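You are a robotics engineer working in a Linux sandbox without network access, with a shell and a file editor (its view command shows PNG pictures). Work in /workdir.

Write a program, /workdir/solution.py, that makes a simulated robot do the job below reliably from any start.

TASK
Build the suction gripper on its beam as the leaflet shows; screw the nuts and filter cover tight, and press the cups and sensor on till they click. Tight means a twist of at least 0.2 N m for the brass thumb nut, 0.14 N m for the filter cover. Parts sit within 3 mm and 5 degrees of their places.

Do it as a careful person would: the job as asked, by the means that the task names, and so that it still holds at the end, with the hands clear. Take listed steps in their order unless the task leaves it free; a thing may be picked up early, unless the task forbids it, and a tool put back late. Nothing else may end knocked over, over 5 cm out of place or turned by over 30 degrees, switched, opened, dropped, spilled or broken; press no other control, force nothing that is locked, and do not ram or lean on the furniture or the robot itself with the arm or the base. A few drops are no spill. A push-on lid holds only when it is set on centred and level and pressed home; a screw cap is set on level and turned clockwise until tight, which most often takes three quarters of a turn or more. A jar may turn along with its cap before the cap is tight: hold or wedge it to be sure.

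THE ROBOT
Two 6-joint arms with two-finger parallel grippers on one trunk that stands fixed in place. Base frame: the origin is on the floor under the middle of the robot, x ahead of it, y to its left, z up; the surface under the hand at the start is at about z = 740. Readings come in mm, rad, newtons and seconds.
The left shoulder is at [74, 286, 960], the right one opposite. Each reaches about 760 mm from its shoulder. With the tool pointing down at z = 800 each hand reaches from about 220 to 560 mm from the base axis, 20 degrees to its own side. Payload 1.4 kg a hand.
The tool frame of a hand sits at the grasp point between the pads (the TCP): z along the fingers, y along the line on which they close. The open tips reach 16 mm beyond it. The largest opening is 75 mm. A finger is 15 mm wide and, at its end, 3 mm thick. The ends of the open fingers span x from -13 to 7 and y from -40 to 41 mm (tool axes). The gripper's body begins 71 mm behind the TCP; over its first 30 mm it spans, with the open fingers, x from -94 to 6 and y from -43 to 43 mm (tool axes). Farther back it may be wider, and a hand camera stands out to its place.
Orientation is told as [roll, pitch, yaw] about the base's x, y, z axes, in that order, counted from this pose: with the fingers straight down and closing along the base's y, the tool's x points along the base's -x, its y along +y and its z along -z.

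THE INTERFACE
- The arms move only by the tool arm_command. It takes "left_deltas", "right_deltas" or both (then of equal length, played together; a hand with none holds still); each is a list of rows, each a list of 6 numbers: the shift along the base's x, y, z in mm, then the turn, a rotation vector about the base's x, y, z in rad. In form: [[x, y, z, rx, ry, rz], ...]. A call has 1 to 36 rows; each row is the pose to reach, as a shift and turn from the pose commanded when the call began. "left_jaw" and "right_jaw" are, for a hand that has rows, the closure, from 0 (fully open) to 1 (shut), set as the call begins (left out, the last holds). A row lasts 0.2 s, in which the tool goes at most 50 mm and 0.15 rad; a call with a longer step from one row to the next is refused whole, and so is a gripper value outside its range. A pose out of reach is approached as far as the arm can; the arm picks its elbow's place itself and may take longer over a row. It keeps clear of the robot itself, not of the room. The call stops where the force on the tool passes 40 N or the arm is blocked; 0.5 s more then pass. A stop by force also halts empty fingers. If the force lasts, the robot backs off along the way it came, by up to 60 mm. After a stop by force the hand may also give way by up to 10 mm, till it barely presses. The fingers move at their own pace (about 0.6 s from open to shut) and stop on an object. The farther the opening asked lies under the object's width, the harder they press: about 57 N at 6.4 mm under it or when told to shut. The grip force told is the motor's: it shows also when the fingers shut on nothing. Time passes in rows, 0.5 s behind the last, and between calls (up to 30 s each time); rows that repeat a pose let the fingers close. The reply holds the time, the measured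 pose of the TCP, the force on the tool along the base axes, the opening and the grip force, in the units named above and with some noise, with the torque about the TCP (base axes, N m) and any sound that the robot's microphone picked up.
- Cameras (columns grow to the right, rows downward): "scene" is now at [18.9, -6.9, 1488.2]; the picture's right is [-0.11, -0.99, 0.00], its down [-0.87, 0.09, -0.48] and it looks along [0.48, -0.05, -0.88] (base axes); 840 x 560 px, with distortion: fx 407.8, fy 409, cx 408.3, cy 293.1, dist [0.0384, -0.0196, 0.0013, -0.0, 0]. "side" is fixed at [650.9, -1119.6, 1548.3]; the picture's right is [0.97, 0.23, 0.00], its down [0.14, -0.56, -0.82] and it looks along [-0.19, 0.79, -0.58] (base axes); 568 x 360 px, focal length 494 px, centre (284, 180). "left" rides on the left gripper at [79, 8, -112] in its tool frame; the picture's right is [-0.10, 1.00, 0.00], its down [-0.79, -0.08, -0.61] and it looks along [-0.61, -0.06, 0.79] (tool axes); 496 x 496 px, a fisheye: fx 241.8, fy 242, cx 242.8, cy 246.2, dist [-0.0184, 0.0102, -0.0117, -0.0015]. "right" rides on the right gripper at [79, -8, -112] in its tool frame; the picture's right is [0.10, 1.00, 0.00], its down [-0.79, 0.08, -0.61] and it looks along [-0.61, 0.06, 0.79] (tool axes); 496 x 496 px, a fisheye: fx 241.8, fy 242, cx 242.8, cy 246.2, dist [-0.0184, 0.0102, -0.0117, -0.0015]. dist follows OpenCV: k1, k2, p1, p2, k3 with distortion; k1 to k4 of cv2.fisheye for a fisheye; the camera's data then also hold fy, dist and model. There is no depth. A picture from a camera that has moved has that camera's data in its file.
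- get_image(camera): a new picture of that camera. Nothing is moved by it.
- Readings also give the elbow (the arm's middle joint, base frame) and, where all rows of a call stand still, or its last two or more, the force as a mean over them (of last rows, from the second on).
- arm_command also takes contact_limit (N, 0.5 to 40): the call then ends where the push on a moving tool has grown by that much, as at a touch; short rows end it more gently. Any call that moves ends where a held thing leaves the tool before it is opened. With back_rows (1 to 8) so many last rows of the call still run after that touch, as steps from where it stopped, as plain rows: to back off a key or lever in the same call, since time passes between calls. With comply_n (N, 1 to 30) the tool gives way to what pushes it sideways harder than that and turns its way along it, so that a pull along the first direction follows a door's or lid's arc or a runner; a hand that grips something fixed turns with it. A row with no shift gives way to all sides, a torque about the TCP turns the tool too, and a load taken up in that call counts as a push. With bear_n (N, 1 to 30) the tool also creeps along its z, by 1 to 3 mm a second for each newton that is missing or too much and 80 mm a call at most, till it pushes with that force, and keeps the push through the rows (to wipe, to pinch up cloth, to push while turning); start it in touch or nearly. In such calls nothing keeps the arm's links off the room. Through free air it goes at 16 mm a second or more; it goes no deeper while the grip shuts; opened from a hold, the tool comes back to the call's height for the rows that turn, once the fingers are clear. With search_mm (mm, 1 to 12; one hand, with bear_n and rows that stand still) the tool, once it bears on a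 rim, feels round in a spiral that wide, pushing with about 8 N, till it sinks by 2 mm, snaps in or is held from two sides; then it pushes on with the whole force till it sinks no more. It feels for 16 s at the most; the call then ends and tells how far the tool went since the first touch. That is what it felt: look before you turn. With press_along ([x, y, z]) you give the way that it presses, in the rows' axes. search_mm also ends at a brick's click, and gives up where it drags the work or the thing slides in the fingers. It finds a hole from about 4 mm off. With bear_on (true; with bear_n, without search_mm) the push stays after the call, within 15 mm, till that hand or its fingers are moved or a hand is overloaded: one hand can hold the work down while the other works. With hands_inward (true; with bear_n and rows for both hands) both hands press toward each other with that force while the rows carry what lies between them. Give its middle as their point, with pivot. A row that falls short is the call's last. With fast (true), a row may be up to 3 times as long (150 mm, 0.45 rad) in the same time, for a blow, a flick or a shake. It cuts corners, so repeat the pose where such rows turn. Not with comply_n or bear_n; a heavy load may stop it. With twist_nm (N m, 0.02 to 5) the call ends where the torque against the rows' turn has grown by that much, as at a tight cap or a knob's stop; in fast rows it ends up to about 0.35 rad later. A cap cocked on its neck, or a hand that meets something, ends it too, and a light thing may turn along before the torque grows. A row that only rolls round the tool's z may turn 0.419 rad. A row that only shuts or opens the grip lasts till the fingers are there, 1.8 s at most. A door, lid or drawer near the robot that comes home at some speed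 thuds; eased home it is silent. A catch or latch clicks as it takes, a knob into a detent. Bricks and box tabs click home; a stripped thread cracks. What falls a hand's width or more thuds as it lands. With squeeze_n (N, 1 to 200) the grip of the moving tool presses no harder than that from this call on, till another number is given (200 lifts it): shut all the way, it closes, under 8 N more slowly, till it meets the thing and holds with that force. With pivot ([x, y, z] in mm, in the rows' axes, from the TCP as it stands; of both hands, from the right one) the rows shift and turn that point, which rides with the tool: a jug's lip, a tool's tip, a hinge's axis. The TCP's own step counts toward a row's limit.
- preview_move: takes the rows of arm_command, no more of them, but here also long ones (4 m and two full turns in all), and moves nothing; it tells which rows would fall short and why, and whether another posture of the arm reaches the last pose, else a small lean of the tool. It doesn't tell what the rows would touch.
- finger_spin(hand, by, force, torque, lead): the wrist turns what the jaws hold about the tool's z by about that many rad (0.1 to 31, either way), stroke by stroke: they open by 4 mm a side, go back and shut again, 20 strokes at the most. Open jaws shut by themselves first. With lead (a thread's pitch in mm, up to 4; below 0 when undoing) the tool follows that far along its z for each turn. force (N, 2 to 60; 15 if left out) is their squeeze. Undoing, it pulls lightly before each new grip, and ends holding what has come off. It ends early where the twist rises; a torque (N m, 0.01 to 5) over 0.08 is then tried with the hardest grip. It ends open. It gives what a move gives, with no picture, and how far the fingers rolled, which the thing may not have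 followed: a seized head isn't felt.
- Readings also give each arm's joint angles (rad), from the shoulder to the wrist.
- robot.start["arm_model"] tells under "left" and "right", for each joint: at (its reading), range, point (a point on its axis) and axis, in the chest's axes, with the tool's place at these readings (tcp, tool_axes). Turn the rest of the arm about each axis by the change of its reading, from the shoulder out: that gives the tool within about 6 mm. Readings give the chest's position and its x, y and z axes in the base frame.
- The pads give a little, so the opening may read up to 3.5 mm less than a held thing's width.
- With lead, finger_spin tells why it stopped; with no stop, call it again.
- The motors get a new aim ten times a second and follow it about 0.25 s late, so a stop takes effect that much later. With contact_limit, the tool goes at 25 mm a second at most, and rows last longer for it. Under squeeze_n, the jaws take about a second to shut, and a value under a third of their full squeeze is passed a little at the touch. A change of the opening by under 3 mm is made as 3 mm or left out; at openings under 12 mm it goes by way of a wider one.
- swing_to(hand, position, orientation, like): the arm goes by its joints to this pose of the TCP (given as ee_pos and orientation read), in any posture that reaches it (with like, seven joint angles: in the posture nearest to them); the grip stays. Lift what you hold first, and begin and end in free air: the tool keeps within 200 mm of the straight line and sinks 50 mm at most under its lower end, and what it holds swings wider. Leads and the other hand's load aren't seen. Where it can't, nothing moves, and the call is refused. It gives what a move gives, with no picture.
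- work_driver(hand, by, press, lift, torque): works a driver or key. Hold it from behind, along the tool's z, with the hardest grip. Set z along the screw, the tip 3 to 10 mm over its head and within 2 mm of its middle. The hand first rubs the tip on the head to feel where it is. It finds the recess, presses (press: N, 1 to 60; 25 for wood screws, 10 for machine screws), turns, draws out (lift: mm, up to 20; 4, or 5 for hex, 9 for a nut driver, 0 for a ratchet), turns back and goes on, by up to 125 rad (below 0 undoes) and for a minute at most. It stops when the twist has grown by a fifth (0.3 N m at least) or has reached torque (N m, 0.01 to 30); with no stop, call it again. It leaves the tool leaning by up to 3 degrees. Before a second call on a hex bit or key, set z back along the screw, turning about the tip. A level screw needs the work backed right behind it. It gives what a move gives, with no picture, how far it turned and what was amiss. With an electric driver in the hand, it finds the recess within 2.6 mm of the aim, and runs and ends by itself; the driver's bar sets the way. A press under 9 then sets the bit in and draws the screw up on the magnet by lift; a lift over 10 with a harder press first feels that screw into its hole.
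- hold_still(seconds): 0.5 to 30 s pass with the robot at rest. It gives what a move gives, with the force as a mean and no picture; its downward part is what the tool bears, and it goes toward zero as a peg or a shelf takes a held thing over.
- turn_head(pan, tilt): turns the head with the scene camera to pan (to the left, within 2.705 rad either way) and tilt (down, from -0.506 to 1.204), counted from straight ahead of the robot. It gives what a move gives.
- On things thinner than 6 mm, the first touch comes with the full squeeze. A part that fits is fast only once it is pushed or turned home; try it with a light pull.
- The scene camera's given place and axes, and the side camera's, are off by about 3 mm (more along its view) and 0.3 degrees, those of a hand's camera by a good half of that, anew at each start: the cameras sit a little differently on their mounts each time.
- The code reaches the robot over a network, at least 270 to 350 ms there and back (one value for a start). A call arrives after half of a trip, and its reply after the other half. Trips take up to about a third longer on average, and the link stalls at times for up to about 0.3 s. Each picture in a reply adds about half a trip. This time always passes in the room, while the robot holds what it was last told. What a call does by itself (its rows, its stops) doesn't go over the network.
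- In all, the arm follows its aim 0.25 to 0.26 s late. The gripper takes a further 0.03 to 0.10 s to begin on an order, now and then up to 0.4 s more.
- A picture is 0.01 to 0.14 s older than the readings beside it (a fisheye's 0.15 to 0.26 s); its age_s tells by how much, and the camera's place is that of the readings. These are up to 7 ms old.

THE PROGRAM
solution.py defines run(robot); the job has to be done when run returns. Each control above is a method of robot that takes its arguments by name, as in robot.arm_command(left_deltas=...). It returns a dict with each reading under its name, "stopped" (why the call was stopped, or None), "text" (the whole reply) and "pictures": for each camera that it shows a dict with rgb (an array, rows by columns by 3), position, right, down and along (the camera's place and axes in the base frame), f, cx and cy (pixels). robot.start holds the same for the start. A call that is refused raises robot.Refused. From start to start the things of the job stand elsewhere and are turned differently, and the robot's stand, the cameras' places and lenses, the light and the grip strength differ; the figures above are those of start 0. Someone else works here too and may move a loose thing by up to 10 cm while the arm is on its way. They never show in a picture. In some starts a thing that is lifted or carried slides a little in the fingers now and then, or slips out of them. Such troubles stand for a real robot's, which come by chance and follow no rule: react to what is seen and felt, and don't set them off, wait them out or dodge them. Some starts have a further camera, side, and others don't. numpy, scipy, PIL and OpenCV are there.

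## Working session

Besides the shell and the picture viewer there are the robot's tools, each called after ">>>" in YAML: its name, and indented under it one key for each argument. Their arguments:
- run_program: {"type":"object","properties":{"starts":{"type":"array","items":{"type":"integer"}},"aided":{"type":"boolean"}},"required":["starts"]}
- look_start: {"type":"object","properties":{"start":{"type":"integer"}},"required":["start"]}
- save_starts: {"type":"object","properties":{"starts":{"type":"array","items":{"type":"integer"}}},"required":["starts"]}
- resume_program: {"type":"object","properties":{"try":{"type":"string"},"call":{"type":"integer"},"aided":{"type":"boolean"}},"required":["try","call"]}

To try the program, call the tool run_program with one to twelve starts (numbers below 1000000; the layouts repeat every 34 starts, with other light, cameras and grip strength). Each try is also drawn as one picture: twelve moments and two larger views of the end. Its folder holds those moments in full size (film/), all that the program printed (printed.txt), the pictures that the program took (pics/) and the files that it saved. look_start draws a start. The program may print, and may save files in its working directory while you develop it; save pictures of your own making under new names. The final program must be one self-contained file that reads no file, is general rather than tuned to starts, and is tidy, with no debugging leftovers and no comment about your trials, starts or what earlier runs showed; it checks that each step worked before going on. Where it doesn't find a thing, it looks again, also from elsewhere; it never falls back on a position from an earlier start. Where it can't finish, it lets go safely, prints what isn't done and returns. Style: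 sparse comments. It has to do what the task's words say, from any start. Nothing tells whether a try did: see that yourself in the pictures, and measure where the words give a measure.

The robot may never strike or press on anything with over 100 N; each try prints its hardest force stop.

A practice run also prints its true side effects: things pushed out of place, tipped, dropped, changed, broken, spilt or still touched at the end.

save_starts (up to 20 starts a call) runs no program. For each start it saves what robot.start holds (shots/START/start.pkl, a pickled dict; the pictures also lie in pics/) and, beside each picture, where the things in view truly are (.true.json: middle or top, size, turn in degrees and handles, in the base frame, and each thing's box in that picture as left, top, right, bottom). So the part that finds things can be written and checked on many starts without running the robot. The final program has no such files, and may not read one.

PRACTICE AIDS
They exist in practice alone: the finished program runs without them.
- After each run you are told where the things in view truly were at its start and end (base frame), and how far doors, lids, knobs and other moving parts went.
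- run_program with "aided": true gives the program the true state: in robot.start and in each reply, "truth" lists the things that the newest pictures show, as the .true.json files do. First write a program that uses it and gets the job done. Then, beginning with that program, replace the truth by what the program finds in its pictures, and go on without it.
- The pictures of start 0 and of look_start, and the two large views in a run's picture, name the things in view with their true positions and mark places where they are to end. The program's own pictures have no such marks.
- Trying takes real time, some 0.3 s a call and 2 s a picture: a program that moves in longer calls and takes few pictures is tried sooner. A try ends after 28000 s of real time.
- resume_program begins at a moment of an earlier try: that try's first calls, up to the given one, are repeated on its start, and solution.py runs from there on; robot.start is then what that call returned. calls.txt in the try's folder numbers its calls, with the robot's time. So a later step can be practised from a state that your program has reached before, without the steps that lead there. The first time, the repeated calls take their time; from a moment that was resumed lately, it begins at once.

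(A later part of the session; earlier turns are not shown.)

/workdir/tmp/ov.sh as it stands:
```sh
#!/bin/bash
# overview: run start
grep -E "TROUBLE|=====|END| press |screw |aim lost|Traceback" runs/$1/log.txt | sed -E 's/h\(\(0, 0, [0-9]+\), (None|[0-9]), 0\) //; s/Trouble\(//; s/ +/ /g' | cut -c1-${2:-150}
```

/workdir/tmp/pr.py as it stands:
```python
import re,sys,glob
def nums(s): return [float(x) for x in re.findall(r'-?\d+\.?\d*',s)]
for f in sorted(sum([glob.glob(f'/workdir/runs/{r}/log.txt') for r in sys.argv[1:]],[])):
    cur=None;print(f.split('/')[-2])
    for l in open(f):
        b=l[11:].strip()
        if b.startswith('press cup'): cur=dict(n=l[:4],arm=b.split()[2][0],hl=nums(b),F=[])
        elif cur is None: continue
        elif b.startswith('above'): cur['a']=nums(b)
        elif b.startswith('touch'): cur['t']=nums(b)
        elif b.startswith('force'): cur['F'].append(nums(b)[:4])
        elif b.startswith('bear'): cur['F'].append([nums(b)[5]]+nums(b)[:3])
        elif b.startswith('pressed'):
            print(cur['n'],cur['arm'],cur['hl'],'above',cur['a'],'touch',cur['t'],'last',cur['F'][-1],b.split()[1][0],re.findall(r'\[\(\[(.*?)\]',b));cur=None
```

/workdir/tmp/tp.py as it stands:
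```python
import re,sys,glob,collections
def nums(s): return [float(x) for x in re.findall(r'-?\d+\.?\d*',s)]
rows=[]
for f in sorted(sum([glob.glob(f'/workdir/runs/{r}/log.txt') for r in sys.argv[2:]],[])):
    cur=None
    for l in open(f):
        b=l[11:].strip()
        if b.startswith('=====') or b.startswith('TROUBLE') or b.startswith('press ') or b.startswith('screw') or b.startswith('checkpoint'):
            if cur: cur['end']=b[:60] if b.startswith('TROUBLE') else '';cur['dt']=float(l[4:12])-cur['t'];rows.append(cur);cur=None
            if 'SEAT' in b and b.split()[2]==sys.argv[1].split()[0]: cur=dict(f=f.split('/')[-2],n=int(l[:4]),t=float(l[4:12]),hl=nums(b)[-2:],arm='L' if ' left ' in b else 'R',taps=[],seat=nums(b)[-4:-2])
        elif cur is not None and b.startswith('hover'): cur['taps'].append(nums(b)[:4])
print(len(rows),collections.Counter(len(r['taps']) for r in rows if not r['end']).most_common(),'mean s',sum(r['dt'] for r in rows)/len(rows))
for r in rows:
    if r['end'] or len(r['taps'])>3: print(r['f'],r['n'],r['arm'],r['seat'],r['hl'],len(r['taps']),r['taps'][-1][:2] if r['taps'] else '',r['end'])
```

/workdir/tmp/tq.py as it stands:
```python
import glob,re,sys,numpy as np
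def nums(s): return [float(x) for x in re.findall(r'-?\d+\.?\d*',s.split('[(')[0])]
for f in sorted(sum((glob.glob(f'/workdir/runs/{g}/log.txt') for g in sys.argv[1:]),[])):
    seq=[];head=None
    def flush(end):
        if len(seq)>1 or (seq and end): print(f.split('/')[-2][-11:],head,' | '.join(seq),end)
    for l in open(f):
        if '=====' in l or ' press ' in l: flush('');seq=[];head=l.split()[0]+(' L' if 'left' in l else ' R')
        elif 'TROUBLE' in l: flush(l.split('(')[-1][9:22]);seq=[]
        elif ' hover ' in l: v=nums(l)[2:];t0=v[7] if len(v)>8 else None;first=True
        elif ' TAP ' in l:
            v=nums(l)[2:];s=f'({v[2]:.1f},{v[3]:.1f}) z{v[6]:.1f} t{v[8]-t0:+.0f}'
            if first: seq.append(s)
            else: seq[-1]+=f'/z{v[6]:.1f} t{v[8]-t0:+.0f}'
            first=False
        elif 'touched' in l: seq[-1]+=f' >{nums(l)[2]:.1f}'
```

>>> run_program:
  starts: [25,26,10,14,22,5,17,27,9,3,12,1]
  aided: true

```text
start 25: the program ran to its end; ended at 1003 s after 455 calls; force stops 0; side effects: none; picture: runs/046_start25/film.png
truly, at the start (base frame, mm): blue cross arm middle [372.0, 31.0, 763.0], turned 127.0 degrees; blue cross arm middle [386.0, 219.0, 763.0], turned -5.0 degrees; blue cross arm middle [327.0, 265.0, 763.0], turned 2.0 degrees; blue cross arm middle [478.0, 141.0, 763.0], turned 168.0 degrees; white filter element middle [469.0, -224.0, 751.0], turned 78.0 degrees; brass thumb nut middle [313.0, 138.0, 747.0], turned 76.0 degrees; red suction cup middle [472.0, -123.0, 751.0], turned 118.0 degrees; red suction cup middle [602.0, -170.0, 751.0], turned -96.0 degrees; brass thumb nut middle [440.0, 279.0, 747.0], turned -97.0 degrees; red suction cup middle [412.0, -446.0, 751.0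], turned 171.0 degrees; red suction cup middle [450.0, -62.0, 751.0], turned 32.0 degrees; brass thumb nut middle [476.0, -8.0, 747.0], turned -77.0 degrees; red suction cup middle [313.0, -123.0, 751.0], turned 115.0 degrees; red suction cup middle [644.0, -342.0, 751.0], turned -169.0 degrees; brass thumb nut middle [632.0, 345.0, 747.0], turned -87.0 degrees; red suction cup middle [629.0, -238.0, 751.0], turned -43.0 degrees
truly, at the end (base frame, mm): blue cross arm middle [543.0, 23.0, 798.0], turned 90.0 degrees; blue cross arm middle [386.0, 219.0, 763.0], turned -5.0 degrees; blue cross arm middle [327.0, 265.0, 763.0], turned 2.0 degrees; blue cross arm middle [478.0, 141.0, 763.0], turned 168.0 degrees; white filter element middle [542.0, -221.0, 806.0], turned 71.0 degrees; brass thumb nut middle [313.0, 138.0, 747.0], turned 76.0 degrees; red suction cup middle [599.0, 24.0, 825.0], turned 131.0 degrees; red suction cup middle [602.0, -170.0, 751.0], turned -96.0 degrees; brass thumb nut middle [543.0, 23.0, 803.0], turned -159.0 degrees; red suction cup middle [412.0, -446.0, 751.0], turned 171.0 degrees; red suction cup middle [487.0, 23.0, 825.0], turned 40.0 degrees; brass thumb nut middle [476.0, -8.0, 747.0], turned -77.0 degrees; red suction cup middle [313.0, -123.0, 751.0], turned 115.0 degrees; red suction cup middle [644.0, -342.0, 751.0], turned -169.0 degrees; brass thumb nut middle [632.0, 345.0, 747.0], turned -87.0 degrees; red suction cup middle [629.0, -238.0, 751.0], turned -43.0 degrees
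The suction gripper is built.

start 26: the program ran to its end; ended at 1386 s after 600 calls; force stops 0; side effects: none; picture: runs/046_start26/film.png
truly, at the start (base frame, mm): blue cross arm middle [351.0, 109.0, 763.0], turned 11.0 degrees; blue cross arm middle [429.0, 91.0, 763.0], turned 21.0 degrees; blue cross arm middle [340.0, 329.0, 763.0], turned 14.0 degrees; blue cross arm middle [426.0, 310.0, 763.0], turned -11.0 degrees; white filter element middle [580.0, -437.0, 751.0], turned 74.0 degrees; brass thumb nut middle [632.0, 128.0, 747.0], turned 154.0 degrees; red suction cup middle [320.0, -72.0, 759.0], turned -113.0 degrees; red suction cup middle [390.0, -110.0, 759.0], turned -23.0 degrees; brass thumb nut middle [467.0, 197.0, 747.0], turned 106.0 degrees; red suction cup middle [375.0, -289.0, 751.0], turned 47.0 degrees; red suction cup middle [293.0, 92.0, 751.0], turned 42.0 degrees; brass thumb nut middle [616.0, -32.0, 747.0], turned 105.0 degrees; red suction cup middle [481.0, -232.0, 751.0], turned -56.0 degrees; red suction cup middle [601.0, 60.0, 751.0], turned 172.0 degrees; brass thumb nut middle [558.0, 376.0, 747.0], turned -158.0 degrees; red suction cup middle [322.0, -2.0, 751.0], turned 86.0 degrees
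truly, at the end (base frame, mm): blue cross arm middle [543.0, -162.0, 798.0], turned -90.0 degrees; blue cross arm middle [429.0, 91.0, 763.0], turned 21.0 degrees; blue cross arm middle [340.0, 329.0, 763.0], turned 14.0 degrees; blue cross arm middle [426.0, 310.0, 763.0], turned -11.0 degrees; white filter element middle [542.0, -221.0, 806.0], turned 96.0 degrees; brass thumb nut middle [632.0, 128.0, 747.0], turned 154.0 degrees; red suction cup middle [320.0, -72.0, 759.0], turned -113.0 degrees; red suction cup middle [390.0, -110.0, 759.0], turned -23.0 degrees; brass thumb nut middle [543.0, -161.0, 803.0], turned 40.0 degrees; red suction cup middle [487.0, -162.0, 825.0], turned 39.0 degrees; red suction cup middle [293.0, 92.0, 751.0], turned 42.0 degrees; brass thumb nut middle [601.0, 7.0, 747.0], turned -59.0 degrees; red suction cup middle [599.0, -162.0, 825.0], turned -56.0 degrees; red suction cup middle [601.0, 60.0, 751.0], turned 172.0 degrees; brass thumb nut middle [558.0, 376.0, 747.0], turned -158.0 degrees; red suction cup middle [322.0, -2.0, 751.0], turned 86.0 degrees
Stopped: the sensor takes too many tries
Not done: sensor

start 10: the program ran to its end; ended at 1234 s after 619 calls; force stops 0; side effects: none; picture: runs/046_start10/film.png
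truly, at the start (base frame, mm): blue cross arm middle [244.0, 72.0, 763.0], turned 2.0 degrees; blue cross arm middle [312.0, 62.0, 763.0], turned 9.0 degrees; blue cross arm middle [384.0, 92.0, 763.0], turned -3.0 degrees; blue cross arm middle [262.0, 259.0, 763.0], turned 2.0 degrees; white filter element middle [370.0, -284.0, 751.0], turned -150.0 degrees; brass thumb nut middle [515.0, 188.0, 747.0], turned -67.0 degrees; red suction cup middle [361.0, -231.0, 751.0], turned -24.0 degrees; red suction cup middle [215.0, -192.0, 751.0], turned 36.0 degrees; brass thumb nut middle [456.0, 238.0, 755.0], turned 170.0 degrees; red suction cup middle [414.0, -402.0, 751.0], turned -60.0 degrees; red suction cup middle [515.0, -167.0, 751.0], turned -87.0 degrees; brass thumb nut middle [519.0, 348.0, 747.0], turned 9.0 degrees; red suction cup middle [342.0, -420.0, 751.0], turned 103.0 degrees; red suction cup middle [371.0, -137.0, 751.0], turned -119.0 degrees; brass thumb nut middle [195.0, 106.0, 747.0], turned 19.0 degrees; red suction cup middle [535.0, -28.0, 751.0], turned 74.0 degrees
truly, at the end (base frame, mm): blue cross arm middle [244.0, 72.0, 763.0], turned 2.0 degrees; blue cross arm middle [312.0, 62.0, 763.0], turned 9.0 degrees; blue cross arm middle [443.0, -161.0, 798.0], turned -89.0 degrees; blue cross arm middle [262.0, 259.0, 763.0], turned 2.0 degrees; white filter element middle [443.0, -221.0, 806.0], turned -133.0 degrees; brass thumb nut middle [515.0, 188.0, 747.0], turned -67.0 degrees; red suction cup middle [361.0, -231.0, 751.0], turned -24.0 degrees; red suction cup middle [215.0, -192.0, 751.0], turned 36.0 degrees; brass thumb nut middle [456.0, 238.0, 755.0], turned 170.0 degrees; red suction cup middle [414.0, -402.0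, 751.0], turned -60.0 degrees; red suction cup middle [515.0, -167.0, 751.0], turned -87.0 degrees; brass thumb nut middle [443.0, -161.0, 803.0], turned -84.0 degrees; red suction cup middle [387.0, -162.0, 825.0], turned 150.0 degrees; red suction cup middle [371.0, -137.0, 751.0], turned -119.0 degrees; brass thumb nut middle [195.0, 106.0, 747.0], turned 19.0 degrees; red suction cup middle [535.0, -28.0, 751.0], turned 74.0 degrees
The suction gripper is built.

start 14: the program ran to its end; ended at 1136 s after 491 calls; force stops 0; side effects: none; picture: runs/046_start14/film.png
truly, at the start (base frame, mm): blue cross arm middle [351.0, 60.0, 763.0], turned 9.0 degrees; blue cross arm middle [455.0, 89.0, 763.0], turned 147.0 degrees; blue cross arm middle [337.0, 283.0, 763.0], turned -7.0 degrees; blue cross arm middle [435.0, 246.0, 763.0], turned 14.0 degrees; white filter element middle [332.0, -290.0, 751.0], turned -160.0 degrees; brass thumb nut middle [627.0, 253.0, 747.0], turned -144.0 degrees; red suction cup middle [431.0, -381.0, 751.0], turned 153.0 degrees; red suction cup middle [311.0, -160.0, 751.0], turned 50.0 degrees; brass thumb nut middle [472.0, 392.0, 747.0], turned 79.0 degrees; red suction cup middle [522.0, -424.0, 751.0], turned -169.0 degrees; red suction cup middle [402.0, -13.0, 751.0], turned -175.0 degrees; brass thumb nut middle [452.0, -28.0, 747.0], turned -7.0 degrees; red suction cup middle [655.0, -280.0, 751.0], turned 104.0 degrees; red suction cup middle [624.0, -66.0, 751.0], turned 170.0 degrees; brass thumb nut middle [592.0, 370.0, 747.0], turned 148.0 degrees; red suction cup middle [469.0, -104.0, 751.0], turned -159.0 degrees
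truly, at the end (base frame, mm): blue cross arm middle [351.0, 60.0, 763.0], turned 9.0 degrees; blue cross arm middle [543.0, -162.0, 798.0], turned 90.0 degrees; blue cross arm middle [337.0, 283.0, 763.0], turned -7.0 degrees; blue cross arm middle [435.0, 246.0, 763.0], turned 14.0 degrees; white filter element middle [543.0, -221.0, 806.0], turned -152.0 degrees; brass thumb nut middle [627.0, 253.0, 747.0], turned -144.0 degrees; red suction cup middle [431.0, -381.0, 751.0], turned 153.0 degrees; red suction cup middle [311.0, -160.0, 751.0], turned 50.0 degrees; brass thumb nut middle [472.0, 392.0, 747.0], turned 79.0 degrees; red suction cup middle [487.0, -162.0, 825.0], turned -139.0 degrees; red suction cup middle [402.0, -13.0, 751.0], turned -175.0 degrees; brass thumb nut middle [543.0, -161.0, 803.0], turned -59.0 degrees; red suction cup middle [655.0, -280.0, 751.0], turned 104.0 degrees; red suction cup middle [415.0, 67.0, 751.0], turned -166.0 degrees; brass thumb nut middle [592.0, 370.0, 747.0], turned 148.0 degrees; red suction cup middle [599.0, -161.0, 825.0], turned -165.0 degrees
Stopped: the sensor takes too many tries
Not done: sensor

start 22: the program ran to its end; ended at 956 s after 417 calls; force stops 0; side effects: none; picture: runs/046_start22/film.png
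truly, at the start (base frame, mm): blue cross arm middle [353.0, 104.0, 763.0], turned -1.0 degrees; blue cross arm middle [403.0, 21.0, 763.0], turned 176.0 degrees; blue cross arm middle [269.0, 243.0, 763.0], turned -8.0 degrees; blue cross arm middle [340.0, 388.0, 763.0], turned 162.0 degrees; white filter element middle [372.0, -228.0, 751.0], turned -13.0 degrees; brass thumb nut middle [643.0, 255.0, 747.0], turned 9.0 degrees; red suction cup middle [288.0, 58.0, 751.0], turned 73.0 degrees; red suction cup middle [287.0, -34.0, 759.0], turned -104.0 degrees; brass thumb nut middle [646.0, 428.0, 747.0], turned 15.0 degrees; red suction cup middle [266.0, -274.0, 751.0], turned -145.0 degrees; red suction cup middle [403.0, -132.0, 751.0], turned 116.0 degrees; brass thumb nut middle [416.0, 129.0, 747.0], turned -121.0 degrees; red suction cup middle [431.0, 197.0, 751.0], turned -167.0 degrees; red suction cup middle [335.0, -386.0, 751.0], turned -38.0 degrees; brass thumb nut middle [564.0, -88.0, 747.0], turned -121.0 degrees; red suction cup middle [346.0, -34.0, 759.0], turned -143.0 degrees
truly, at the end (base frame, mm): blue cross arm middle [493.0, -112.0, 798.0], turned -90.0 degrees; blue cross arm middle [403.0, 21.0, 763.0], turned 176.0 degrees; blue cross arm middle [269.0, 243.0, 763.0], turned -8.0 degrees; blue cross arm middle [340.0, 388.0, 763.0], turned 162.0 degrees; white filter element middle [493.0, -171.0, 806.0], turned -21.0 degrees; brass thumb nut middle [643.0, 255.0, 747.0], turned 9.0 degrees; red suction cup middle [437.0, -112.0, 825.0], turned 66.0 degrees; red suction cup middle [287.0, -34.0, 759.0], turned -104.0 degrees; brass thumb nut middle [646.0, 428.0, 747.0], turned 15.0 degrees; red suction cup middle [266.0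, -274.0, 751.0], turned -145.0 degrees; red suction cup middle [549.0, -112.0, 825.0], turned 108.0 degrees; brass thumb nut middle [493.0, -112.0, 803.0], turned 177.0 degrees; red suction cup middle [431.0, 197.0, 751.0], turned -167.0 degrees; red suction cup middle [335.0, -386.0, 751.0], turned -38.0 degrees; brass thumb nut middle [564.0, -88.0, 747.0], turned -121.0 degrees; red suction cup middle [346.0, -34.0, 759.0], turned -143.0 degrees
The suction gripper is built.

start 5: the program ran to its end; ended at 1153 s after 541 calls; force stops 0; side effects: none; picture: runs/046_start5/film.png
truly, at the start (base frame, mm): blue cross arm middle [414.0, 165.0, 763.0], turned 175.0 degrees; blue cross arm middle [315.0, 80.0, 763.0], turned 171.0 degrees; blue cross arm middle [272.0, 241.0, 763.0], turned -25.0 degrees; blue cross arm middle [331.0, 411.0, 763.0], turned 127.0 degrees; white filter element middle [574.0, -32.0, 751.0], turned 8.0 degrees; brass thumb nut middle [582.0, 92.0, 747.0], turned 153.0 degrees; red suction cup middle [340.0, 253.0, 751.0], turned 54.0 degrees; red suction cup middle [344.0, 185.0, 751.0], turned 167.0 degrees; brass thumb nut middle [369.0, 322.0, 747.0], turned -162.0 degrees; red suction cup middle [403.0, -150.0, 751.0], turned 152.0 degrees; red suction cup middle [529.0, -364.0, 751.0], turned 101.0 degrees; brass thumb nut middle [619.0, 263.0, 747.0], turned 99.0 degrees; red suction cup middle [333.0, -341.0, 751.0], turned 122.0 degrees; red suction cup middle [591.0, 12.0, 751.0], turned -13.0 degrees; brass thumb nut middle [616.0, 352.0, 747.0], turned -140.0 degrees; red suction cup middle [417.0, 30.0, 751.0], turned 50.0 degrees
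truly, at the end (base frame, mm): blue cross arm middle [414.0, 165.0, 763.0], turned 175.0 degrees; blue cross arm middle [315.0, 80.0, 763.0], turned 171.0 degrees; blue cross arm middle [272.0, 241.0, 763.0], turned -25.0 degrees; blue cross arm middle [493.0, 73.0, 798.0], turned 91.0 degrees; white filter element middle [492.0, -171.0, 806.0], turned -9.0 degrees; brass thumb nut middle [582.0, 92.0, 747.0], turned 153.0 degrees; red suction cup middle [340.0, 253.0, 751.0], turned 54.0 degrees; red suction cup middle [437.0, 73.0, 825.0], turned 154.0 degrees; brass thumb nut middle [493.0, 73.0, 803.0], turned 137.0 degrees; red suction cup middle [403.0, -150.0, 751.0], turned 152.0 degrees; red suction cup middle [529.0, -364.0, 751.0], turned 101.0 degrees; brass thumb nut middle [619.0, 263.0, 747.0], turned 99.0 degrees; red suction cup middle [333.0, -341.0, 751.0], turned 122.0 degrees; red suction cup middle [591.0, 12.0, 751.0], turned -13.0 degrees; brass thumb nut middle [616.0, 352.0, 747.0], turned -140.0 degrees; red suction cup middle [549.0, 74.0, 825.0], turned 49.0 degrees
The suction gripper is built.

start 17: the program ran to its end; ended at 1029 s after 467 calls; force stops 0; side effects: none; picture: runs/046_start17/film.png
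truly, at the start (base frame, mm): blue cross arm middle [284.0, 91.0, 763.0], turned -21.0 degrees; blue cross arm middle [355.0, 51.0, 763.0], turned -6.0 degrees; blue cross arm middle [287.0, 257.0, 763.0], turned 18.0 degrees; blue cross arm middle [419.0, 53.0, 763.0], turned -177.0 degrees; white filter element middle [562.0, -172.0, 751.0], turned 108.0 degrees; brass thumb nut middle [680.0, 224.0, 747.0], turned -46.0 degrees; red suction cup middle [256.0, -276.0, 751.0], turned -49.0 degrees; red suction cup middle [346.0, -268.0, 751.0], turned -118.0 degrees; brass thumb nut middle [503.0, 366.0, 747.0], turned 22.0 degrees; red suction cup middle [402.0, -209.0, 751.0], turned -164.0 degrees; red suction cup middle [380.0, -336.0, 751.0], turned 147.0 degrees; brass thumb nut middle [445.0, 374.0, 747.0], turned 32.0 degrees; red suction cup middle [554.0, -55.0, 751.0], turned -20.0 degrees; red suction cup middle [453.0, -408.0, 751.0], turned -17.0 degrees; brass thumb nut middle [611.0, 230.0, 747.0], turned 68.0 degrees; red suction cup middle [340.0, -98.0, 759.0], turned -17.0 degrees
truly, at the end (base frame, mm): blue cross arm middle [284.0, 91.0, 763.0], turned -21.0 degrees; blue cross arm middle [355.0, 51.0, 763.0], turned -6.0 degrees; blue cross arm middle [287.0, 257.0, 763.0], turned 18.0 degrees; blue cross arm middle [493.0, 24.0, 798.0], turned -88.0 degrees; white filter element middle [493.0, -221.0, 806.0], turned 100.0 degrees; brass thumb nut middle [680.0, 224.0, 747.0], turned -46.0 degrees; red suction cup middle [256.0, -276.0, 751.0], turned -49.0 degrees; red suction cup middle [437.0, 22.0, 825.0], turned -86.0 degrees; brass thumb nut middle [493.0, 23.0, 803.0], turned -51.0 degrees; red suction cup middle [402.0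, -209.0, 751.0], turned -164.0 degrees; red suction cup middle [380.0, -336.0, 751.0], turned 147.0 degrees; brass thumb nut middle [445.0, 374.0, 747.0], turned 32.0 degrees; red suction cup middle [554.0, -55.0, 751.0], turned -20.0 degrees; red suction cup middle [453.0, -408.0, 751.0], turned -17.0 degrees; brass thumb nut middle [611.0, 230.0, 747.0], turned 68.0 degrees; red suction cup middle [549.0, 25.0, 825.0], turned 9.0 degrees
The suction gripper is built.

start 27: the program ran to its end; ended at 993 s after 443 calls; force stops 0; side effects: none; picture: runs/046_start27/film.png
truly, at the start (base frame, mm): blue cross arm middle [289.0, 39.0, 763.0], turned 13.0 degrees; blue cross arm middle [405.0, 35.0, 763.0], turned 13.0 degrees; blue cross arm middle [309.0, 328.0, 763.0], turned 147.0 degrees; blue cross arm middle [372.0, 153.0, 763.0], turned -90.0 degrees; white filter element middle [439.0, -299.0, 751.0], turned -15.0 degrees; brass thumb nut middle [611.0, 321.0, 747.0], turned 92.0 degrees; red suction cup middle [359.0, -341.0, 751.0], turned -179.0 degrees; red suction cup middle [400.0, -208.0, 751.0], turned -104.0 degrees; brass thumb nut middle [569.0, 321.0, 747.0], turned 175.0 degrees; red suction cup middle [296.0, -271.0, 750.0], turned 7.0 degrees; red suction cup middle [429.0, -101.0, 751.0], turned -20.0 degrees; brass thumb nut middle [390.0, 339.0, 747.0], turned 119.0 degrees; red suction cup middle [453.0, -350.0, 751.0], turned 50.0 degrees; red suction cup middle [383.0, -144.0, 751.0], turned -21.0 degrees; brass thumb nut middle [515.0, 382.0, 747.0], turned 101.0 degrees; red suction cup middle [573.0, 93.0, 751.0], turned -48.0 degrees
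truly, at the end (base frame, mm): blue cross arm middle [289.0, 39.0, 763.0], turned 13.0 degrees; blue cross arm middle [405.0, 35.0, 763.0], turned 13.0 degrees; blue cross arm middle [309.0, 328.0, 763.0], turned 147.0 degrees; blue cross arm middle [493.0, 116.0, 798.0], turned -90.0 degrees; white filter element middle [492.0, -221.0, 806.0], turned -8.0 degrees; brass thumb nut middle [611.0, 321.0, 747.0], turned 92.0 degrees; red suction cup middle [359.0, -341.0, 751.0], turned -179.0 degrees; red suction cup middle [400.0, -208.0, 751.0], turned -104.0 degrees; brass thumb nut middle [569.0, 321.0, 747.0], turned 175.0 degrees; red suction cup middle [296.0, -271.0, 750.0], turned 7.0 degrees; red suction cup middle [549.0, 116.0, 825.0], turned 5.0 degrees; brass thumb nut middle [493.0, 116.0, 803.0], turned 52.0 degrees; red suction cup middle [453.0, -350.0, 751.0], turned 50.0 degrees; red suction cup middle [437.0, 115.0, 825.0], turned 13.0 degrees; brass thumb nut middle [515.0, 382.0, 747.0], turned 101.0 degrees; red suction cup middle [573.0, 93.0, 751.0], turned -48.0 degrees
The suction gripper is built.

start 9: the program ran to its end; ended at 2215 s after 1026 calls; force stops 0; side effects: gr sensor on the floor; picture: runs/046_start9/film.png
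truly, at the start (base frame, mm): blue cross arm middle [359.0, 40.0, 763.0], turned 4.0 degrees; blue cross arm middle [404.0, 61.0, 763.0], turned -2.0 degrees; blue cross arm middle [310.0, 273.0, 763.0], turned -4.0 degrees; blue cross arm middle [381.0, 284.0, 763.0], turned 3.0 degrees; white filter element middle [623.0, -300.0, 751.0], turned -59.0 degrees; brass thumb nut middle [651.0, 264.0, 755.0], turned 34.0 degrees; red suction cup middle [284.0, 1.0, 751.0], turned 33.0 degrees; red suction cup middle [600.0, -176.0, 751.0], turned -2.0 degrees; brass thumb nut middle [466.0, 25.0, 747.0], turned -132.0 degrees; red suction cup middle [478.0, 128.0, 751.0], turned -77.0 degrees; red suction cup middle [433.0, -133.0, 759.0], turned 170.0 degrees; brass thumb nut middle [496.0, 378.0, 747.0], turned -93.0 degrees; red suction cup middle [480.0, -223.0, 751.0], turned -70.0 degrees; red suction cup middle [301.0, -58.0, 751.0], turned -14.0 degrees; brass thumb nut middle [462.0, 193.0, 747.0], turned -59.0 degrees; red suction cup middle [389.0, -405.0, 751.0], turned 158.0 degrees
truly, at the end (base frame, mm): blue cross arm middle [543.0, 23.0, 798.0], turned 92.0 degrees; blue cross arm middle [404.0, 61.0, 763.0], turned -2.0 degrees; blue cross arm middle [310.0, 273.0, 763.0], turned -4.0 degrees; blue cross arm middle [381.0, 284.0, 763.0], turned 3.0 degrees; white filter element middle [543.0, -221.0, 806.0], turned -51.0 degrees; brass thumb nut middle [651.0, 264.0, 755.0], turned 34.0 degrees; red suction cup middle [493.0, -18.0, 750.0], turned 36.0 degrees; red suction cup middle [600.0, -176.0, 751.0], turned -2.0 degrees; brass thumb nut middle [466.0, 25.0, 747.0], turned -132.0 degrees; red suction cup middle [599.0, 25.0, 825.0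], turned -87.0 degrees; red suction cup middle [433.0, -133.0, 759.0], turned 170.0 degrees; brass thumb nut middle [496.0, 378.0, 747.0], turned -93.0 degrees; red suction cup middle [480.0, -223.0, 751.0], turned -70.0 degrees; red suction cup middle [487.0, 22.0, 825.0], turned -32.0 degrees; brass thumb nut middle [543.0, 24.0, 803.0], turned -111.0 degrees; red suction cup middle [389.0, -405.0, 751.0], turned 158.0 degrees
Stopped: time
Not done: sensor

start 3: the program ran to its end; ended at 1089 s after 450 calls; force stops 0; side effects: none; picture: runs/046_start3/film.png
truly, at the start (base frame, mm): blue cross arm middle [319.0, 26.0, 763.0], turned -93.0 degrees; blue cross arm middle [246.0, 227.0, 763.0], turned 0.0 degrees; blue cross arm middle [341.0, 411.0, 763.0], turned 54.0 degrees; blue cross arm middle [372.0, 165.0, 763.0], turned 173.0 degrees; white filter element middle [628.0, -279.0, 751.0], turned 45.0 degrees; brass thumb nut middle [595.0, 183.0, 747.0], turned -11.0 degrees; red suction cup middle [276.0, 110.0, 751.0], turned -133.0 degrees; red suction cup middle [403.0, -259.0, 751.0], turned 106.0 degrees; brass thumb nut middle [608.0, 278.0, 747.0], turned -85.0 degrees; red suction cup middle [302.0, -285.0, 751.0], turned -91.0 degrees; red suction cup middle [431.0, 21.0, 751.0], turned 18.0 degrees; brass thumb nut middle [296.0, 236.0, 747.0], turned 52.0 degrees; red suction cup middle [323.0, 89.0, 751.0], turned -110.0 degrees; red suction cup middle [259.0, -236.0, 751.0], turned 86.0 degrees; brass thumb nut middle [389.0, 321.0, 747.0], turned 94.0 degrees; red suction cup middle [419.0, -143.0, 751.0], turned -137.0 degrees
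truly, at the end (base frame, mm): blue cross arm middle [493.0, 167.0, 798.0], turned -90.0 degrees; blue cross arm middle [246.0, 227.0, 763.0], turned 0.0 degrees; blue cross arm middle [341.0, 411.0, 763.0], turned 54.0 degrees; blue cross arm middle [372.0, 165.0, 763.0], turned 173.0 degrees; white filter element middle [493.0, -170.0, 806.0], turned 55.0 degrees; brass thumb nut middle [595.0, 183.0, 747.0], turned -11.0 degrees; red suction cup middle [276.0, 110.0, 751.0], turned -133.0 degrees; red suction cup middle [403.0, -259.0, 751.0], turned 106.0 degrees; brass thumb nut middle [608.0, 278.0, 747.0], turned -85.0 degrees; red suction cup middle [302.0, -285.0, 751.0], turned -91.0 degrees; red suction cup middle [437.0, 166.0, 825.0], turned 41.0 degrees; brass thumb nut middle [296.0, 236.0, 747.0], turned 52.0 degrees; red suction cup middle [549.0, 167.0, 825.0], turned -87.0 degrees; red suction cup middle [259.0, -236.0, 751.0], turned 86.0 degrees; brass thumb nut middle [493.0, 166.0, 803.0], turned 47.0 degrees; red suction cup middle [419.0, -143.0, 751.0], turned -137.0 degrees
The suction gripper is built.

start 12: the program ran to its end; ended at 1329 s after 568 calls; force stops 0; side effects: none; picture: runs/046_start12/film.png
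truly, at the start (base frame, mm): blue cross arm middle [530.0, 146.0, 763.0], turned -3.0 degrees; blue cross arm middle [330.0, 96.0, 763.0], turned -30.0 degrees; blue cross arm middle [236.0, 281.0, 763.0], turned -7.0 degrees; blue cross arm middle [361.0, 424.0, 763.0], turned 82.0 degrees; white filter element middle [522.0, -42.0, 751.0], turned -41.0 degrees; brass thumb nut middle [255.0, 141.0, 747.0], turned -111.0 degrees; red suction cup middle [505.0, 43.0, 751.0], turned 149.0 degrees; red suction cup middle [371.0, -198.0, 751.0], turned -11.0 degrees; brass thumb nut middle [558.0, 340.0, 747.0], turned -80.0 degrees; red suction cup middle [360.0, -50.0, 751.0], turned 172.0 degrees; red suction cup middle [226.0, 71.0, 751.0], turned 127.0 degrees; brass thumb nut middle [293.0, 272.0, 747.0], turned 98.0 degrees; red suction cup middle [467.0, -343.0, 751.0], turned -130.0 degrees; red suction cup middle [314.0, -329.0, 751.0], turned 74.0 degrees; brass thumb nut middle [345.0, 217.0, 747.0], turned -46.0 degrees; red suction cup middle [375.0, -361.0, 751.0], turned -174.0 degrees
truly, at the end (base frame, mm): blue cross arm middle [530.0, 146.0, 763.0], turned -3.0 degrees; blue cross arm middle [443.0, -19.0, 798.0], turned -88.0 degrees; blue cross arm middle [236.0, 281.0, 763.0], turned -7.0 degrees; blue cross arm middle [361.0, 424.0, 763.0], turned 82.0 degrees; brass thumb nut middle [255.0, 141.0, 747.0], turned -111.0 degrees; red suction cup middle [505.0, 43.0, 751.0], turned 149.0 degrees; red suction cup middle [371.0, -198.0, 751.0], turned -11.0 degrees; brass thumb nut middle [558.0, 340.0, 747.0], turned -80.0 degrees; red suction cup middle [499.0, -17.0, 825.0], turned 140.0 degrees; red suction cup middle [226.0, 71.0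, 751.0], turned 127.0 degrees; brass thumb nut middle [293.0, 272.0, 747.0], turned 98.0 degrees; red suction cup middle [387.0, -21.0, 825.0], turned -81.0 degrees; red suction cup middle [314.0, -329.0, 751.0], turned 74.0 degrees; brass thumb nut middle [443.0, -18.0, 803.0], turned -110.0 degrees; red suction cup middle [375.0, -361.0, 751.0], turned -174.0 degrees; red suction cup middle [506.0, -83.0, 751.0], turned -67.0 degrees
The suction gripper is built.

start 1: the program ran to its end; ended at 1212 s after 524 calls; force stops 0; side effects: none; picture: runs/046_start1/film.png
truly, at the start (base frame, mm): blue cross arm middle [514.0, -31.0, 763.0], turned -178.0 degrees; blue cross arm middle [419.0, 131.0, 763.0], turned -162.0 degrees; blue cross arm middle [398.0, 334.0, 763.0], turned 12.0 degrees; blue cross arm middle [487.0, 295.0, 763.0], turned 9.0 degrees; white filter element middle [488.0, -379.0, 751.0], turned 97.0 degrees; brass thumb nut middle [459.0, 430.0, 747.0], turned 150.0 degrees; red suction cup middle [522.0, -171.0, 751.0], turned 0.0 degrees; red suction cup middle [722.0, -211.0, 751.0], turned 75.0 degrees; brass thumb nut middle [668.0, 77.0, 747.0], turned 35.0 degrees; red suction cup middle [369.0, -166.0, 750.0], turned -97.0 degrees; red suction cup middle [550.0, -371.0, 751.0], turned 163.0 degrees; brass thumb nut middle [734.0, 343.0, 747.0], turned -167.0 degrees; red suction cup middle [654.0, 17.0, 751.0], turned -164.0 degrees; red suction cup middle [383.0, -92.0, 759.0], turned 167.0 degrees; brass thumb nut middle [509.0, 154.0, 747.0], turned -98.0 degrees; red suction cup middle [359.0, 107.0, 751.0], turned -169.0 degrees
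truly, at the end (base frame, mm): blue cross arm middle [514.0, -31.0, 763.0], turned -178.0 degrees; blue cross arm middle [593.0, 73.0, 798.0], turned -88.0 degrees; blue cross arm middle [398.0, 334.0, 763.0], turned 12.0 degrees; blue cross arm middle [487.0, 295.0, 763.0], turned 9.0 degrees; brass thumb nut middle [459.0, 430.0, 747.0], turned 150.0 degrees; red suction cup middle [649.0, 75.0, 825.0], turned 17.0 degrees; red suction cup middle [722.0, -211.0, 751.0], turned 75.0 degrees; brass thumb nut middle [668.0, 77.0, 747.0], turned 35.0 degrees; red suction cup middle [369.0, -166.0, 750.0], turned -97.0 degrees; red suction cup middle [550.0, -371.0, 751.0], turned 163.0 degrees; brass thumb nut middle [734.0, 343.0, 747.0], turned -167.0 degrees; red suction cup middle [654.0, 17.0, 751.0], turned -164.0 degrees; red suction cup middle [383.0, -92.0, 759.0], turned 167.0 degrees; brass thumb nut middle [593.0, 73.0, 803.0], turned -142.0 degrees; red suction cup middle [537.0, 72.0, 825.0], turned -168.0 degrees; red suction cup middle [403.0, -229.0, 751.0], turned 117.0 degrees
The suction gripper is built.
```

```bash
cd /workdir; for s in 26 14 9; do echo "== $s"; bash tmp/ov.sh 046_start$s 170 | awk '/sensor|cover/{f=1} f' | head -32; done
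```

```text
== 26
 410 904.2 ===== 3.1 cover at [ 691. -187.] tilt 0 right o46 pick(38,45) -> SEAT [ 546. -223.] (7,45)
 438 952.6 screw cover right [ 20. 67.5 -52.5]
 487 1096.9 TROUBLE Moved('the sensor is not where it was')
 495 1114.5 TROUBLE Moved('the sensor is not where it was')
 503 1134.5 TROUBLE Moved('the sensor is not where it was')
 511 1154.5 TROUBLE Moved('the sensor is not where it was')
 519 1173.9 TROUBLE Moved('the sensor is not where it was')
 527 1193.6 TROUBLE Moved('the sensor is not where it was')
 535 1213.5 TROUBLE Moved('the sensor is not where it was')
 543 1234.9 TROUBLE Moved('the sensor is not where it was')
 551 1256.0 TROUBLE Moved('the sensor is not where it was')
 559 1275.8 TROUBLE Moved('the sensor is not where it was')
 567 1295.7 TROUBLE Moved('the sensor is not where it was')
 575 1315.6 TROUBLE Moved('the sensor is not where it was')
 583 1336.4 TROUBLE Moved('the sensor is not where it was')
 591 1358.0 TROUBLE Moved('the sensor is not where it was')
 599 1378.8 TROUBLE Moved('the sensor is not where it was')
== 14
 287 640.1 ===== 0.1 cover at [ 416. -296.] tilt 0 right o46 pick(0,20) -> SEAT [ 547. -220.] (7,20)
 313 683.6 screw cover right [ 20. 67.5 -52.5]
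 359 822.5 ===== 59.8 cup at [628. -67.] tilt 0 right o39 pick(15,35) -> [420. 75.] (45,35)
 378 859.1 TROUBLE Moved('the sensor is not where it was')
 386 877.5 TROUBLE Moved('the sensor is not where it was')
 394 896.9 TROUBLE Moved('the sensor is not where it was')
 402 917.0 TROUBLE Moved('the sensor is not where it was')
 410 936.6 TROUBLE Moved('the sensor is not where it was')
 418 955.7 TROUBLE Moved('the sensor is not where it was')
 426 974.4 TROUBLE Moved('the sensor is not where it was')
 434 993.6 TROUBLE Moved('the sensor is not where it was')
 442 1012.8 TROUBLE Moved('the sensor is not where it was')
 450 1033.2 TROUBLE Moved('the sensor is not where it was')
 458 1052.0 TROUBLE Moved('the sensor is not where it was')
 466 1070.9 TROUBLE Moved('the sensor is not where it was')
 474 1090.1 TROUBLE Moved('the sensor is not where it was')
 482 1109.2 TROUBLE Moved('the sensor is not where it was')
 490 1129.4 TROUBLE Moved('the sensor is not where it was')
== 9
 382 815.1 ===== 0.1 cover at [464. -37.] tilt 0 right o46 pick(30,20) -> SEAT [ 546. -216.] (7,20)
 386 821.9 TROUBLE Moved('a part nearby has been moved')
 395 843.1 ===== 0.1 cover at [463. -33.] tilt 0 right o46 pick(30,20) -> SEAT [ 546. -216.] (7,20)
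 407 865.2 TROUBLE 'the hand does not get to the cover')
 409 869.0 ===== 0.9 cover at [464. -37.] tilt 0 right o46 pick(83,15) -> SEAT [ 546. -216.] (7,15)
 440 923.1 screw cover right [ 20. 67.5 -52.5]
 492 1070.8 ===== 11.6 sensor at [ 606. -113.] tilt 90 right o50 pick(3,30) -> [ 340. -320.] (-15,30)
 496 1079.2 TROUBLE Moved('the sensor lies the other way up')
 498 1083.6 ===== 11.4 sensor at [ 605. -113.] tilt 90 right o50 pick(3,25) -> [ 467.5 -417.5] (-15,25)
 502 1090.4 TROUBLE Moved('the sensor lies the other way up')
 504 1094.8 ===== 11.9 sensor at [ 606. -114.] tilt 90 right o50 pick(3,25) -> [ 340. -320.] (0,25)
 521 1128.0 ===== 8.4 sensor at [ 335. -320.] tilt 91 right o50 pick(-0,-25) -> [470. 147.5] (15,55)
 537 1164.2 TROUBLE Moved('the sensor is not in the fingers')
 605 1319.0 TROUBLE 'no sensor was found')
 665 1447.1 TROUBLE 'no sensor was found')
 725 1574.0 TROUBLE 'no sensor was found')
 785 1701.0 TROUBLE 'no sensor was found')
 845 1828.4 TROUBLE 'no sensor was found')
 905 1954.7 TROUBLE 'no sensor was found')
 965 2081.3 TROUBLE 'no sensor was found')
1025 2209.4 TROUBLE 'no sensor was found')
1025 2209.4 END by time
```

```bash
cd /workdir; for k in cross nut cup filter cover sensor; do python3 tmp/tp.py $k "046_*" | cut -c1-150; done; python3 tmp/tq.py "046_*" | cut -c1-300; python3 tmp/pr.py 046_start{25,26,10,14,22,5,17,27,9,3,12,1} | cut -c1-200
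```

```text
14 [(1, 9), (2, 2), (3, 1)] mean s 57.12142857142857
046_start1 43 L [594.0, 78.0] [-0.0, 35.0] 0  TROUBLE Moved('the cross arm is not in the fingers')
046_start5 37 L [498.0, 74.0] [-0.0, 20.0] 0  TROUBLE Moved('the cross arm is not in the fingers')
13 [(1, 9), (2, 3)] mean s 46.10000000000001
046_start26 101 R [546.0, -164.0] [15.0, 35.0] 0  TROUBLE Moved('the nut is not in the fingers')
25 [(1, 16), (3, 4), (2, 3), (5, 1)] mean s 57.104000000000006
046_start25 172 L [592.0, 37.0] [-30.0, 35.0] 5 [0.12, -0.38] 
046_start9 260 L [491.0, 28.0] [-30.0, 20.0] 2 [0.0, 0.0] TROUBLE Trouble('the cup does not sit on its seat')
16 [(1, 8), (3, 2), (2, 2)] mean s 47.78125000000002
046_start12 289 R [442.0, -168.0] [22.0, 35.0] 0  TROUBLE Moved('a part nearby has been moved')
046_start12 304 R [442.0, -168.0] [22.0, 35.0] 0  TROUBLE Trouble('the hand does not get to the filter')
046_start12 318 R [442.0, -168.0] [22.0, 35.0] 1 [0.2, 0.0] TROUBLE Moved('the filter is not in the fingers')
046_start25 300 R [537.0, -208.0] [7.0, 20.0] 0  TROUBLE Moved('the filter is not where it was')
14 [(1, 12)] mean s 40.26428571428571
046_start9 382 R [546.0, -216.0] [7.0, 20.0] 0  TROUBLE Moved('a part nearby has been moved')
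046_start9 395 R [546.0, -216.0] [7.0, 20.0] 0  TROUBLE Trouble('the hand does not get to the cover')
2 [] mean s 88.84999999999991
046_start10 430 L [445.0, 177.0] [0.0, 20.0] 10 [-2.5, -1.25] TROUBLE Trouble('the sensor does not find its pin')
046_start17 416 L [501.0, 181.0] [-0.0, 20.0] 0  TROUBLE Moved('the sensor is not where it was')
046_start1 241 L (0.2,0.1) z8.7 t+1 >0.8 | (-0.4,-0.2) z4.4 t+1 
046_start10 193 R (0.6,-0.1) z9.0 t+4 >1.9 | (0.1,-0.0) z2.0 t-4 
046_start10 240 R (0.4,0.2) z9.3 t+4 >2.0 | (0.5,-0.1) z3.6 t-3 
046_start12 172 R (0.6,-0.1) z7.7 t+0 >0.5 | (-0.1,0.1) z8.1 t-0 >-0.0 | (-1.1,0.0) z6.1 t-6/z6.2 t-6 
046_start17 221 R (0.7,-0.1) z10.2 t+0/z10.4 t+0 >2.5 | (-0.2,1.2) z8.1 t+0 >-0.0 | (0.6,0.2) z5.6 t-4/z4.8 t-4 
046_start25 172 L (-0.0,0.1) z8.4 t+0 >0.5 | (-0.6,-0.2) z7.4 t+0 >-0.8 | (-0.0,0.5) z8.1 t+1 >0.1 | (1.1,-0.2) z8.9 t+1 >1.6 | (-0.1,0.1) z4.3 t+1 
046_start5 247 L (-0.3,-0.2) z10.1 t+0/z10.1 t+0 >1.6 | (0.5,-0.2) z8.4 t+1 >0.9 | (-0.1,0.6) z2.9 t+0 
046_start9 192 L (-0.3,0.2) z8.9 t+1 >0.6 | (-0.1,0.0) z9.3 t+1/z9.3 t+1 >1.1 | (-0.8,-0.0) z1.9 t+1 
046_start9 260 L (-0.6,-0.2) z9.9 t+0/z10.0 t-7 >1.6 | (0.1,-0.1) z0.8 t-4 does not sit 
046_start1
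 292 l [-22.5, 45.0] above [0.39, 0.11, 26.09, 1.45] touch [-0.48, 0.08, 21.79] last [28.0, 0.0, -3.27, 1.47] T ['649.0, 76.0, 825.0']
 333 l [-22.5, 30.0] above [0.53, 0.12, 28.36, 3.24] touch [-0.26, 0.06, 24.11] last [19.0, 0.1, -5.73, -0.22] T ['537.0, 72.0, 825.0']
046_start10
 229 r [15.0, 30.0] above [0.91, -0.6, 27.28, 1.47] touch [-0.44, -0.67, 22.42] last [23.0, 0.1, 1.77, -0.26] T []
 280 r [22.5, 30.0] above [1.27, 0.09, 28.55, 3.07] touch [-1.24, 0.04, 22.76] last [23.0, 0.1, -6.67, 0.61] T ['386.0, -162.0, 825.0']
046_start12
 224 l [-37.5, 30.0] above [-0.24, -0.03, 25.88, 2.3] touch [-0.8, -0.05, 21.56] last [23.0, 0.1, -0.92, 0.47] T ['499.0, -17.0, 825.0']
 274 l [-45.0, 30.0] above [0.93, 0.1, 26.5, 1.91] touch [-0.38, 0.09, 21.87] last [23.0, 0.1, -3.81, -2.44] T ['387.0, -20.0, 825.0']
046_start14
 204 r [15.0, 30.0] above [0.22, -0.31, 27.52, 1.42] touch [-0.55, -0.48, 23.47] last [23.0, 0.1, 0.72, -1.1] T ['598.0, -161.0, 825.0']
 237 r [15.0, 30.0] above [-0.29, -0.37, 28.26, 2.65] touch [-1.77, -0.44, 23.12] last [23.0, 0.1, -7.23, -0.36] T ['486.0, -162.0, 825.0']
046_start17
 205 l [-30.0, 30.0] above [0.45, -0.04, 25.31, 1.22] touch [1.25, -0.05, 22.8] last [23.0, 0.1, -1.94, 1.67] T ['549.0, 25.0, 825.0']
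 286 l [-37.5, 30.0] above [1.11, 0.09, 27.95, 2.8] touch [0.07, 0.08, 23.09] last [23.0, 0.1, -7.35, -1.38] T ['437.0, 22.0, 825.0']
046_start22
 193 r [22.5, 30.0] above [1.16, 0.23, 27.41, 1.53] touch [0.48, 0.24, 21.98] last [23.0, 0.1, 0.71, -0.43] T ['548.0, -112.0, 825.0']
 226 l [-45.0, 30.0] above [2.09, 1.06, 31.09, 2.96] touch [0.89, 1.1, 26.79] last [19.0, 0.1, -6.81, -2.36] T ['436.0, -111.0, 825.0']
046_start25
 251 l [-30.0, 35.0] above [0.42, 0.21, 25.61, 1.72] touch [-0.55, 0.16, 21.35] last [19.0, 0.1, 0.23, 0.92] T ['598.0, 24.0, 825.0']
 289 r [37.5, 30.0] above [-0.09, 0.18, 27.94, 2.73] touch [-0.75, 0.18, 23.67] last [19.0, 0.1, -4.88, 1.13] T ['487.0, 23.0, 825.0']
046_start26
 252 r [15.0, 30.0] above [0.55, -0.24, 25.64, 1.84] touch [1.46, -0.26, 23.09] last [23.0, 0.1, -0.99, 0.02] T ['598.0, -162.0, 825.0']
 298 r [15.0, 30.0] above [0.37, -0.31, 27.08, 2.43] touch [-0.69, -0.36, 23.35] last [32.0, 0.15, -7.01, -1.54] F ['487.0, -162.0, 827.0']
 326 r [75.0, 30.0] above [-3.59, 5.18, 27.35, 3.16] touch [-3.69, 6.17, 26.04] last [19.0, 0.1, -1.47, 5.7] T ['486.0, -162.0, 825.0']
046_start27
 200 l [-22.5, 30.0] above [1.16, 0.05, 25.85, 1.02] touch [0.02, 0.03, 22.23] last [23.0, 0.1, -0.1, -0.0] T ['548.0, 116.0, 825.0']
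 238 l [-22.5, 30.0] above [1.24, 0.6, 28.81, 2.85] touch [-0.04, 0.12, 24.48] last [23.0, 0.1, -7.4, -0.6] T ['436.0, 116.0, 825.0']
046_start3
 196 l [-15.0, 30.0] above [1.25, -0.12, 26.67, 1.15] touch [0.59, -0.12, 22.63] last [23.0, 0.1, 0.74, 0.07] T ['548.0, 166.0, 825.0']
 229 l [-15.0, 30.0] above [0.72, 0.27, 27.16, 3.07] touch [-0.52, 0.38, 23.25] last [25.0, 0.25, -6.27, 0.45] T ['436.0, 166.0, 825.0']
046_start5
 316 l [-22.5, 30.0] above [0.26, 0.03, 26.74, 1.99] touch [-0.55, 0.06, 23.26] last [23.0, 0.1, 1.55, 0.92] T ['549.0, 75.0, 825.0']
 355 r [45.0, 30.0] above [0.31, 0.56, 28.37, 3.25] touch [-0.17, 0.55, 25.8] last [25.0, 0.25, -6.86, 1.29] T ['437.0, 73.0, 825.0']
046_start9
 247 l [-30.0, 40.0] above [-0.15, -0.45, 26.29, 1.61] touch [-1.04, -0.51, 21.66] last [25.0, 0.25, 3.02, 2.73] T ['599.0, 25.0, 825.0']
 347 r [37.5, 30.0] above [0.01, -0.59, 26.48, 2.05] touch [0.01, -0.59, 24.58] last [19.0, 0.1, -6.89, 0.12] T ['487.0, 22.0, 825.0']
```

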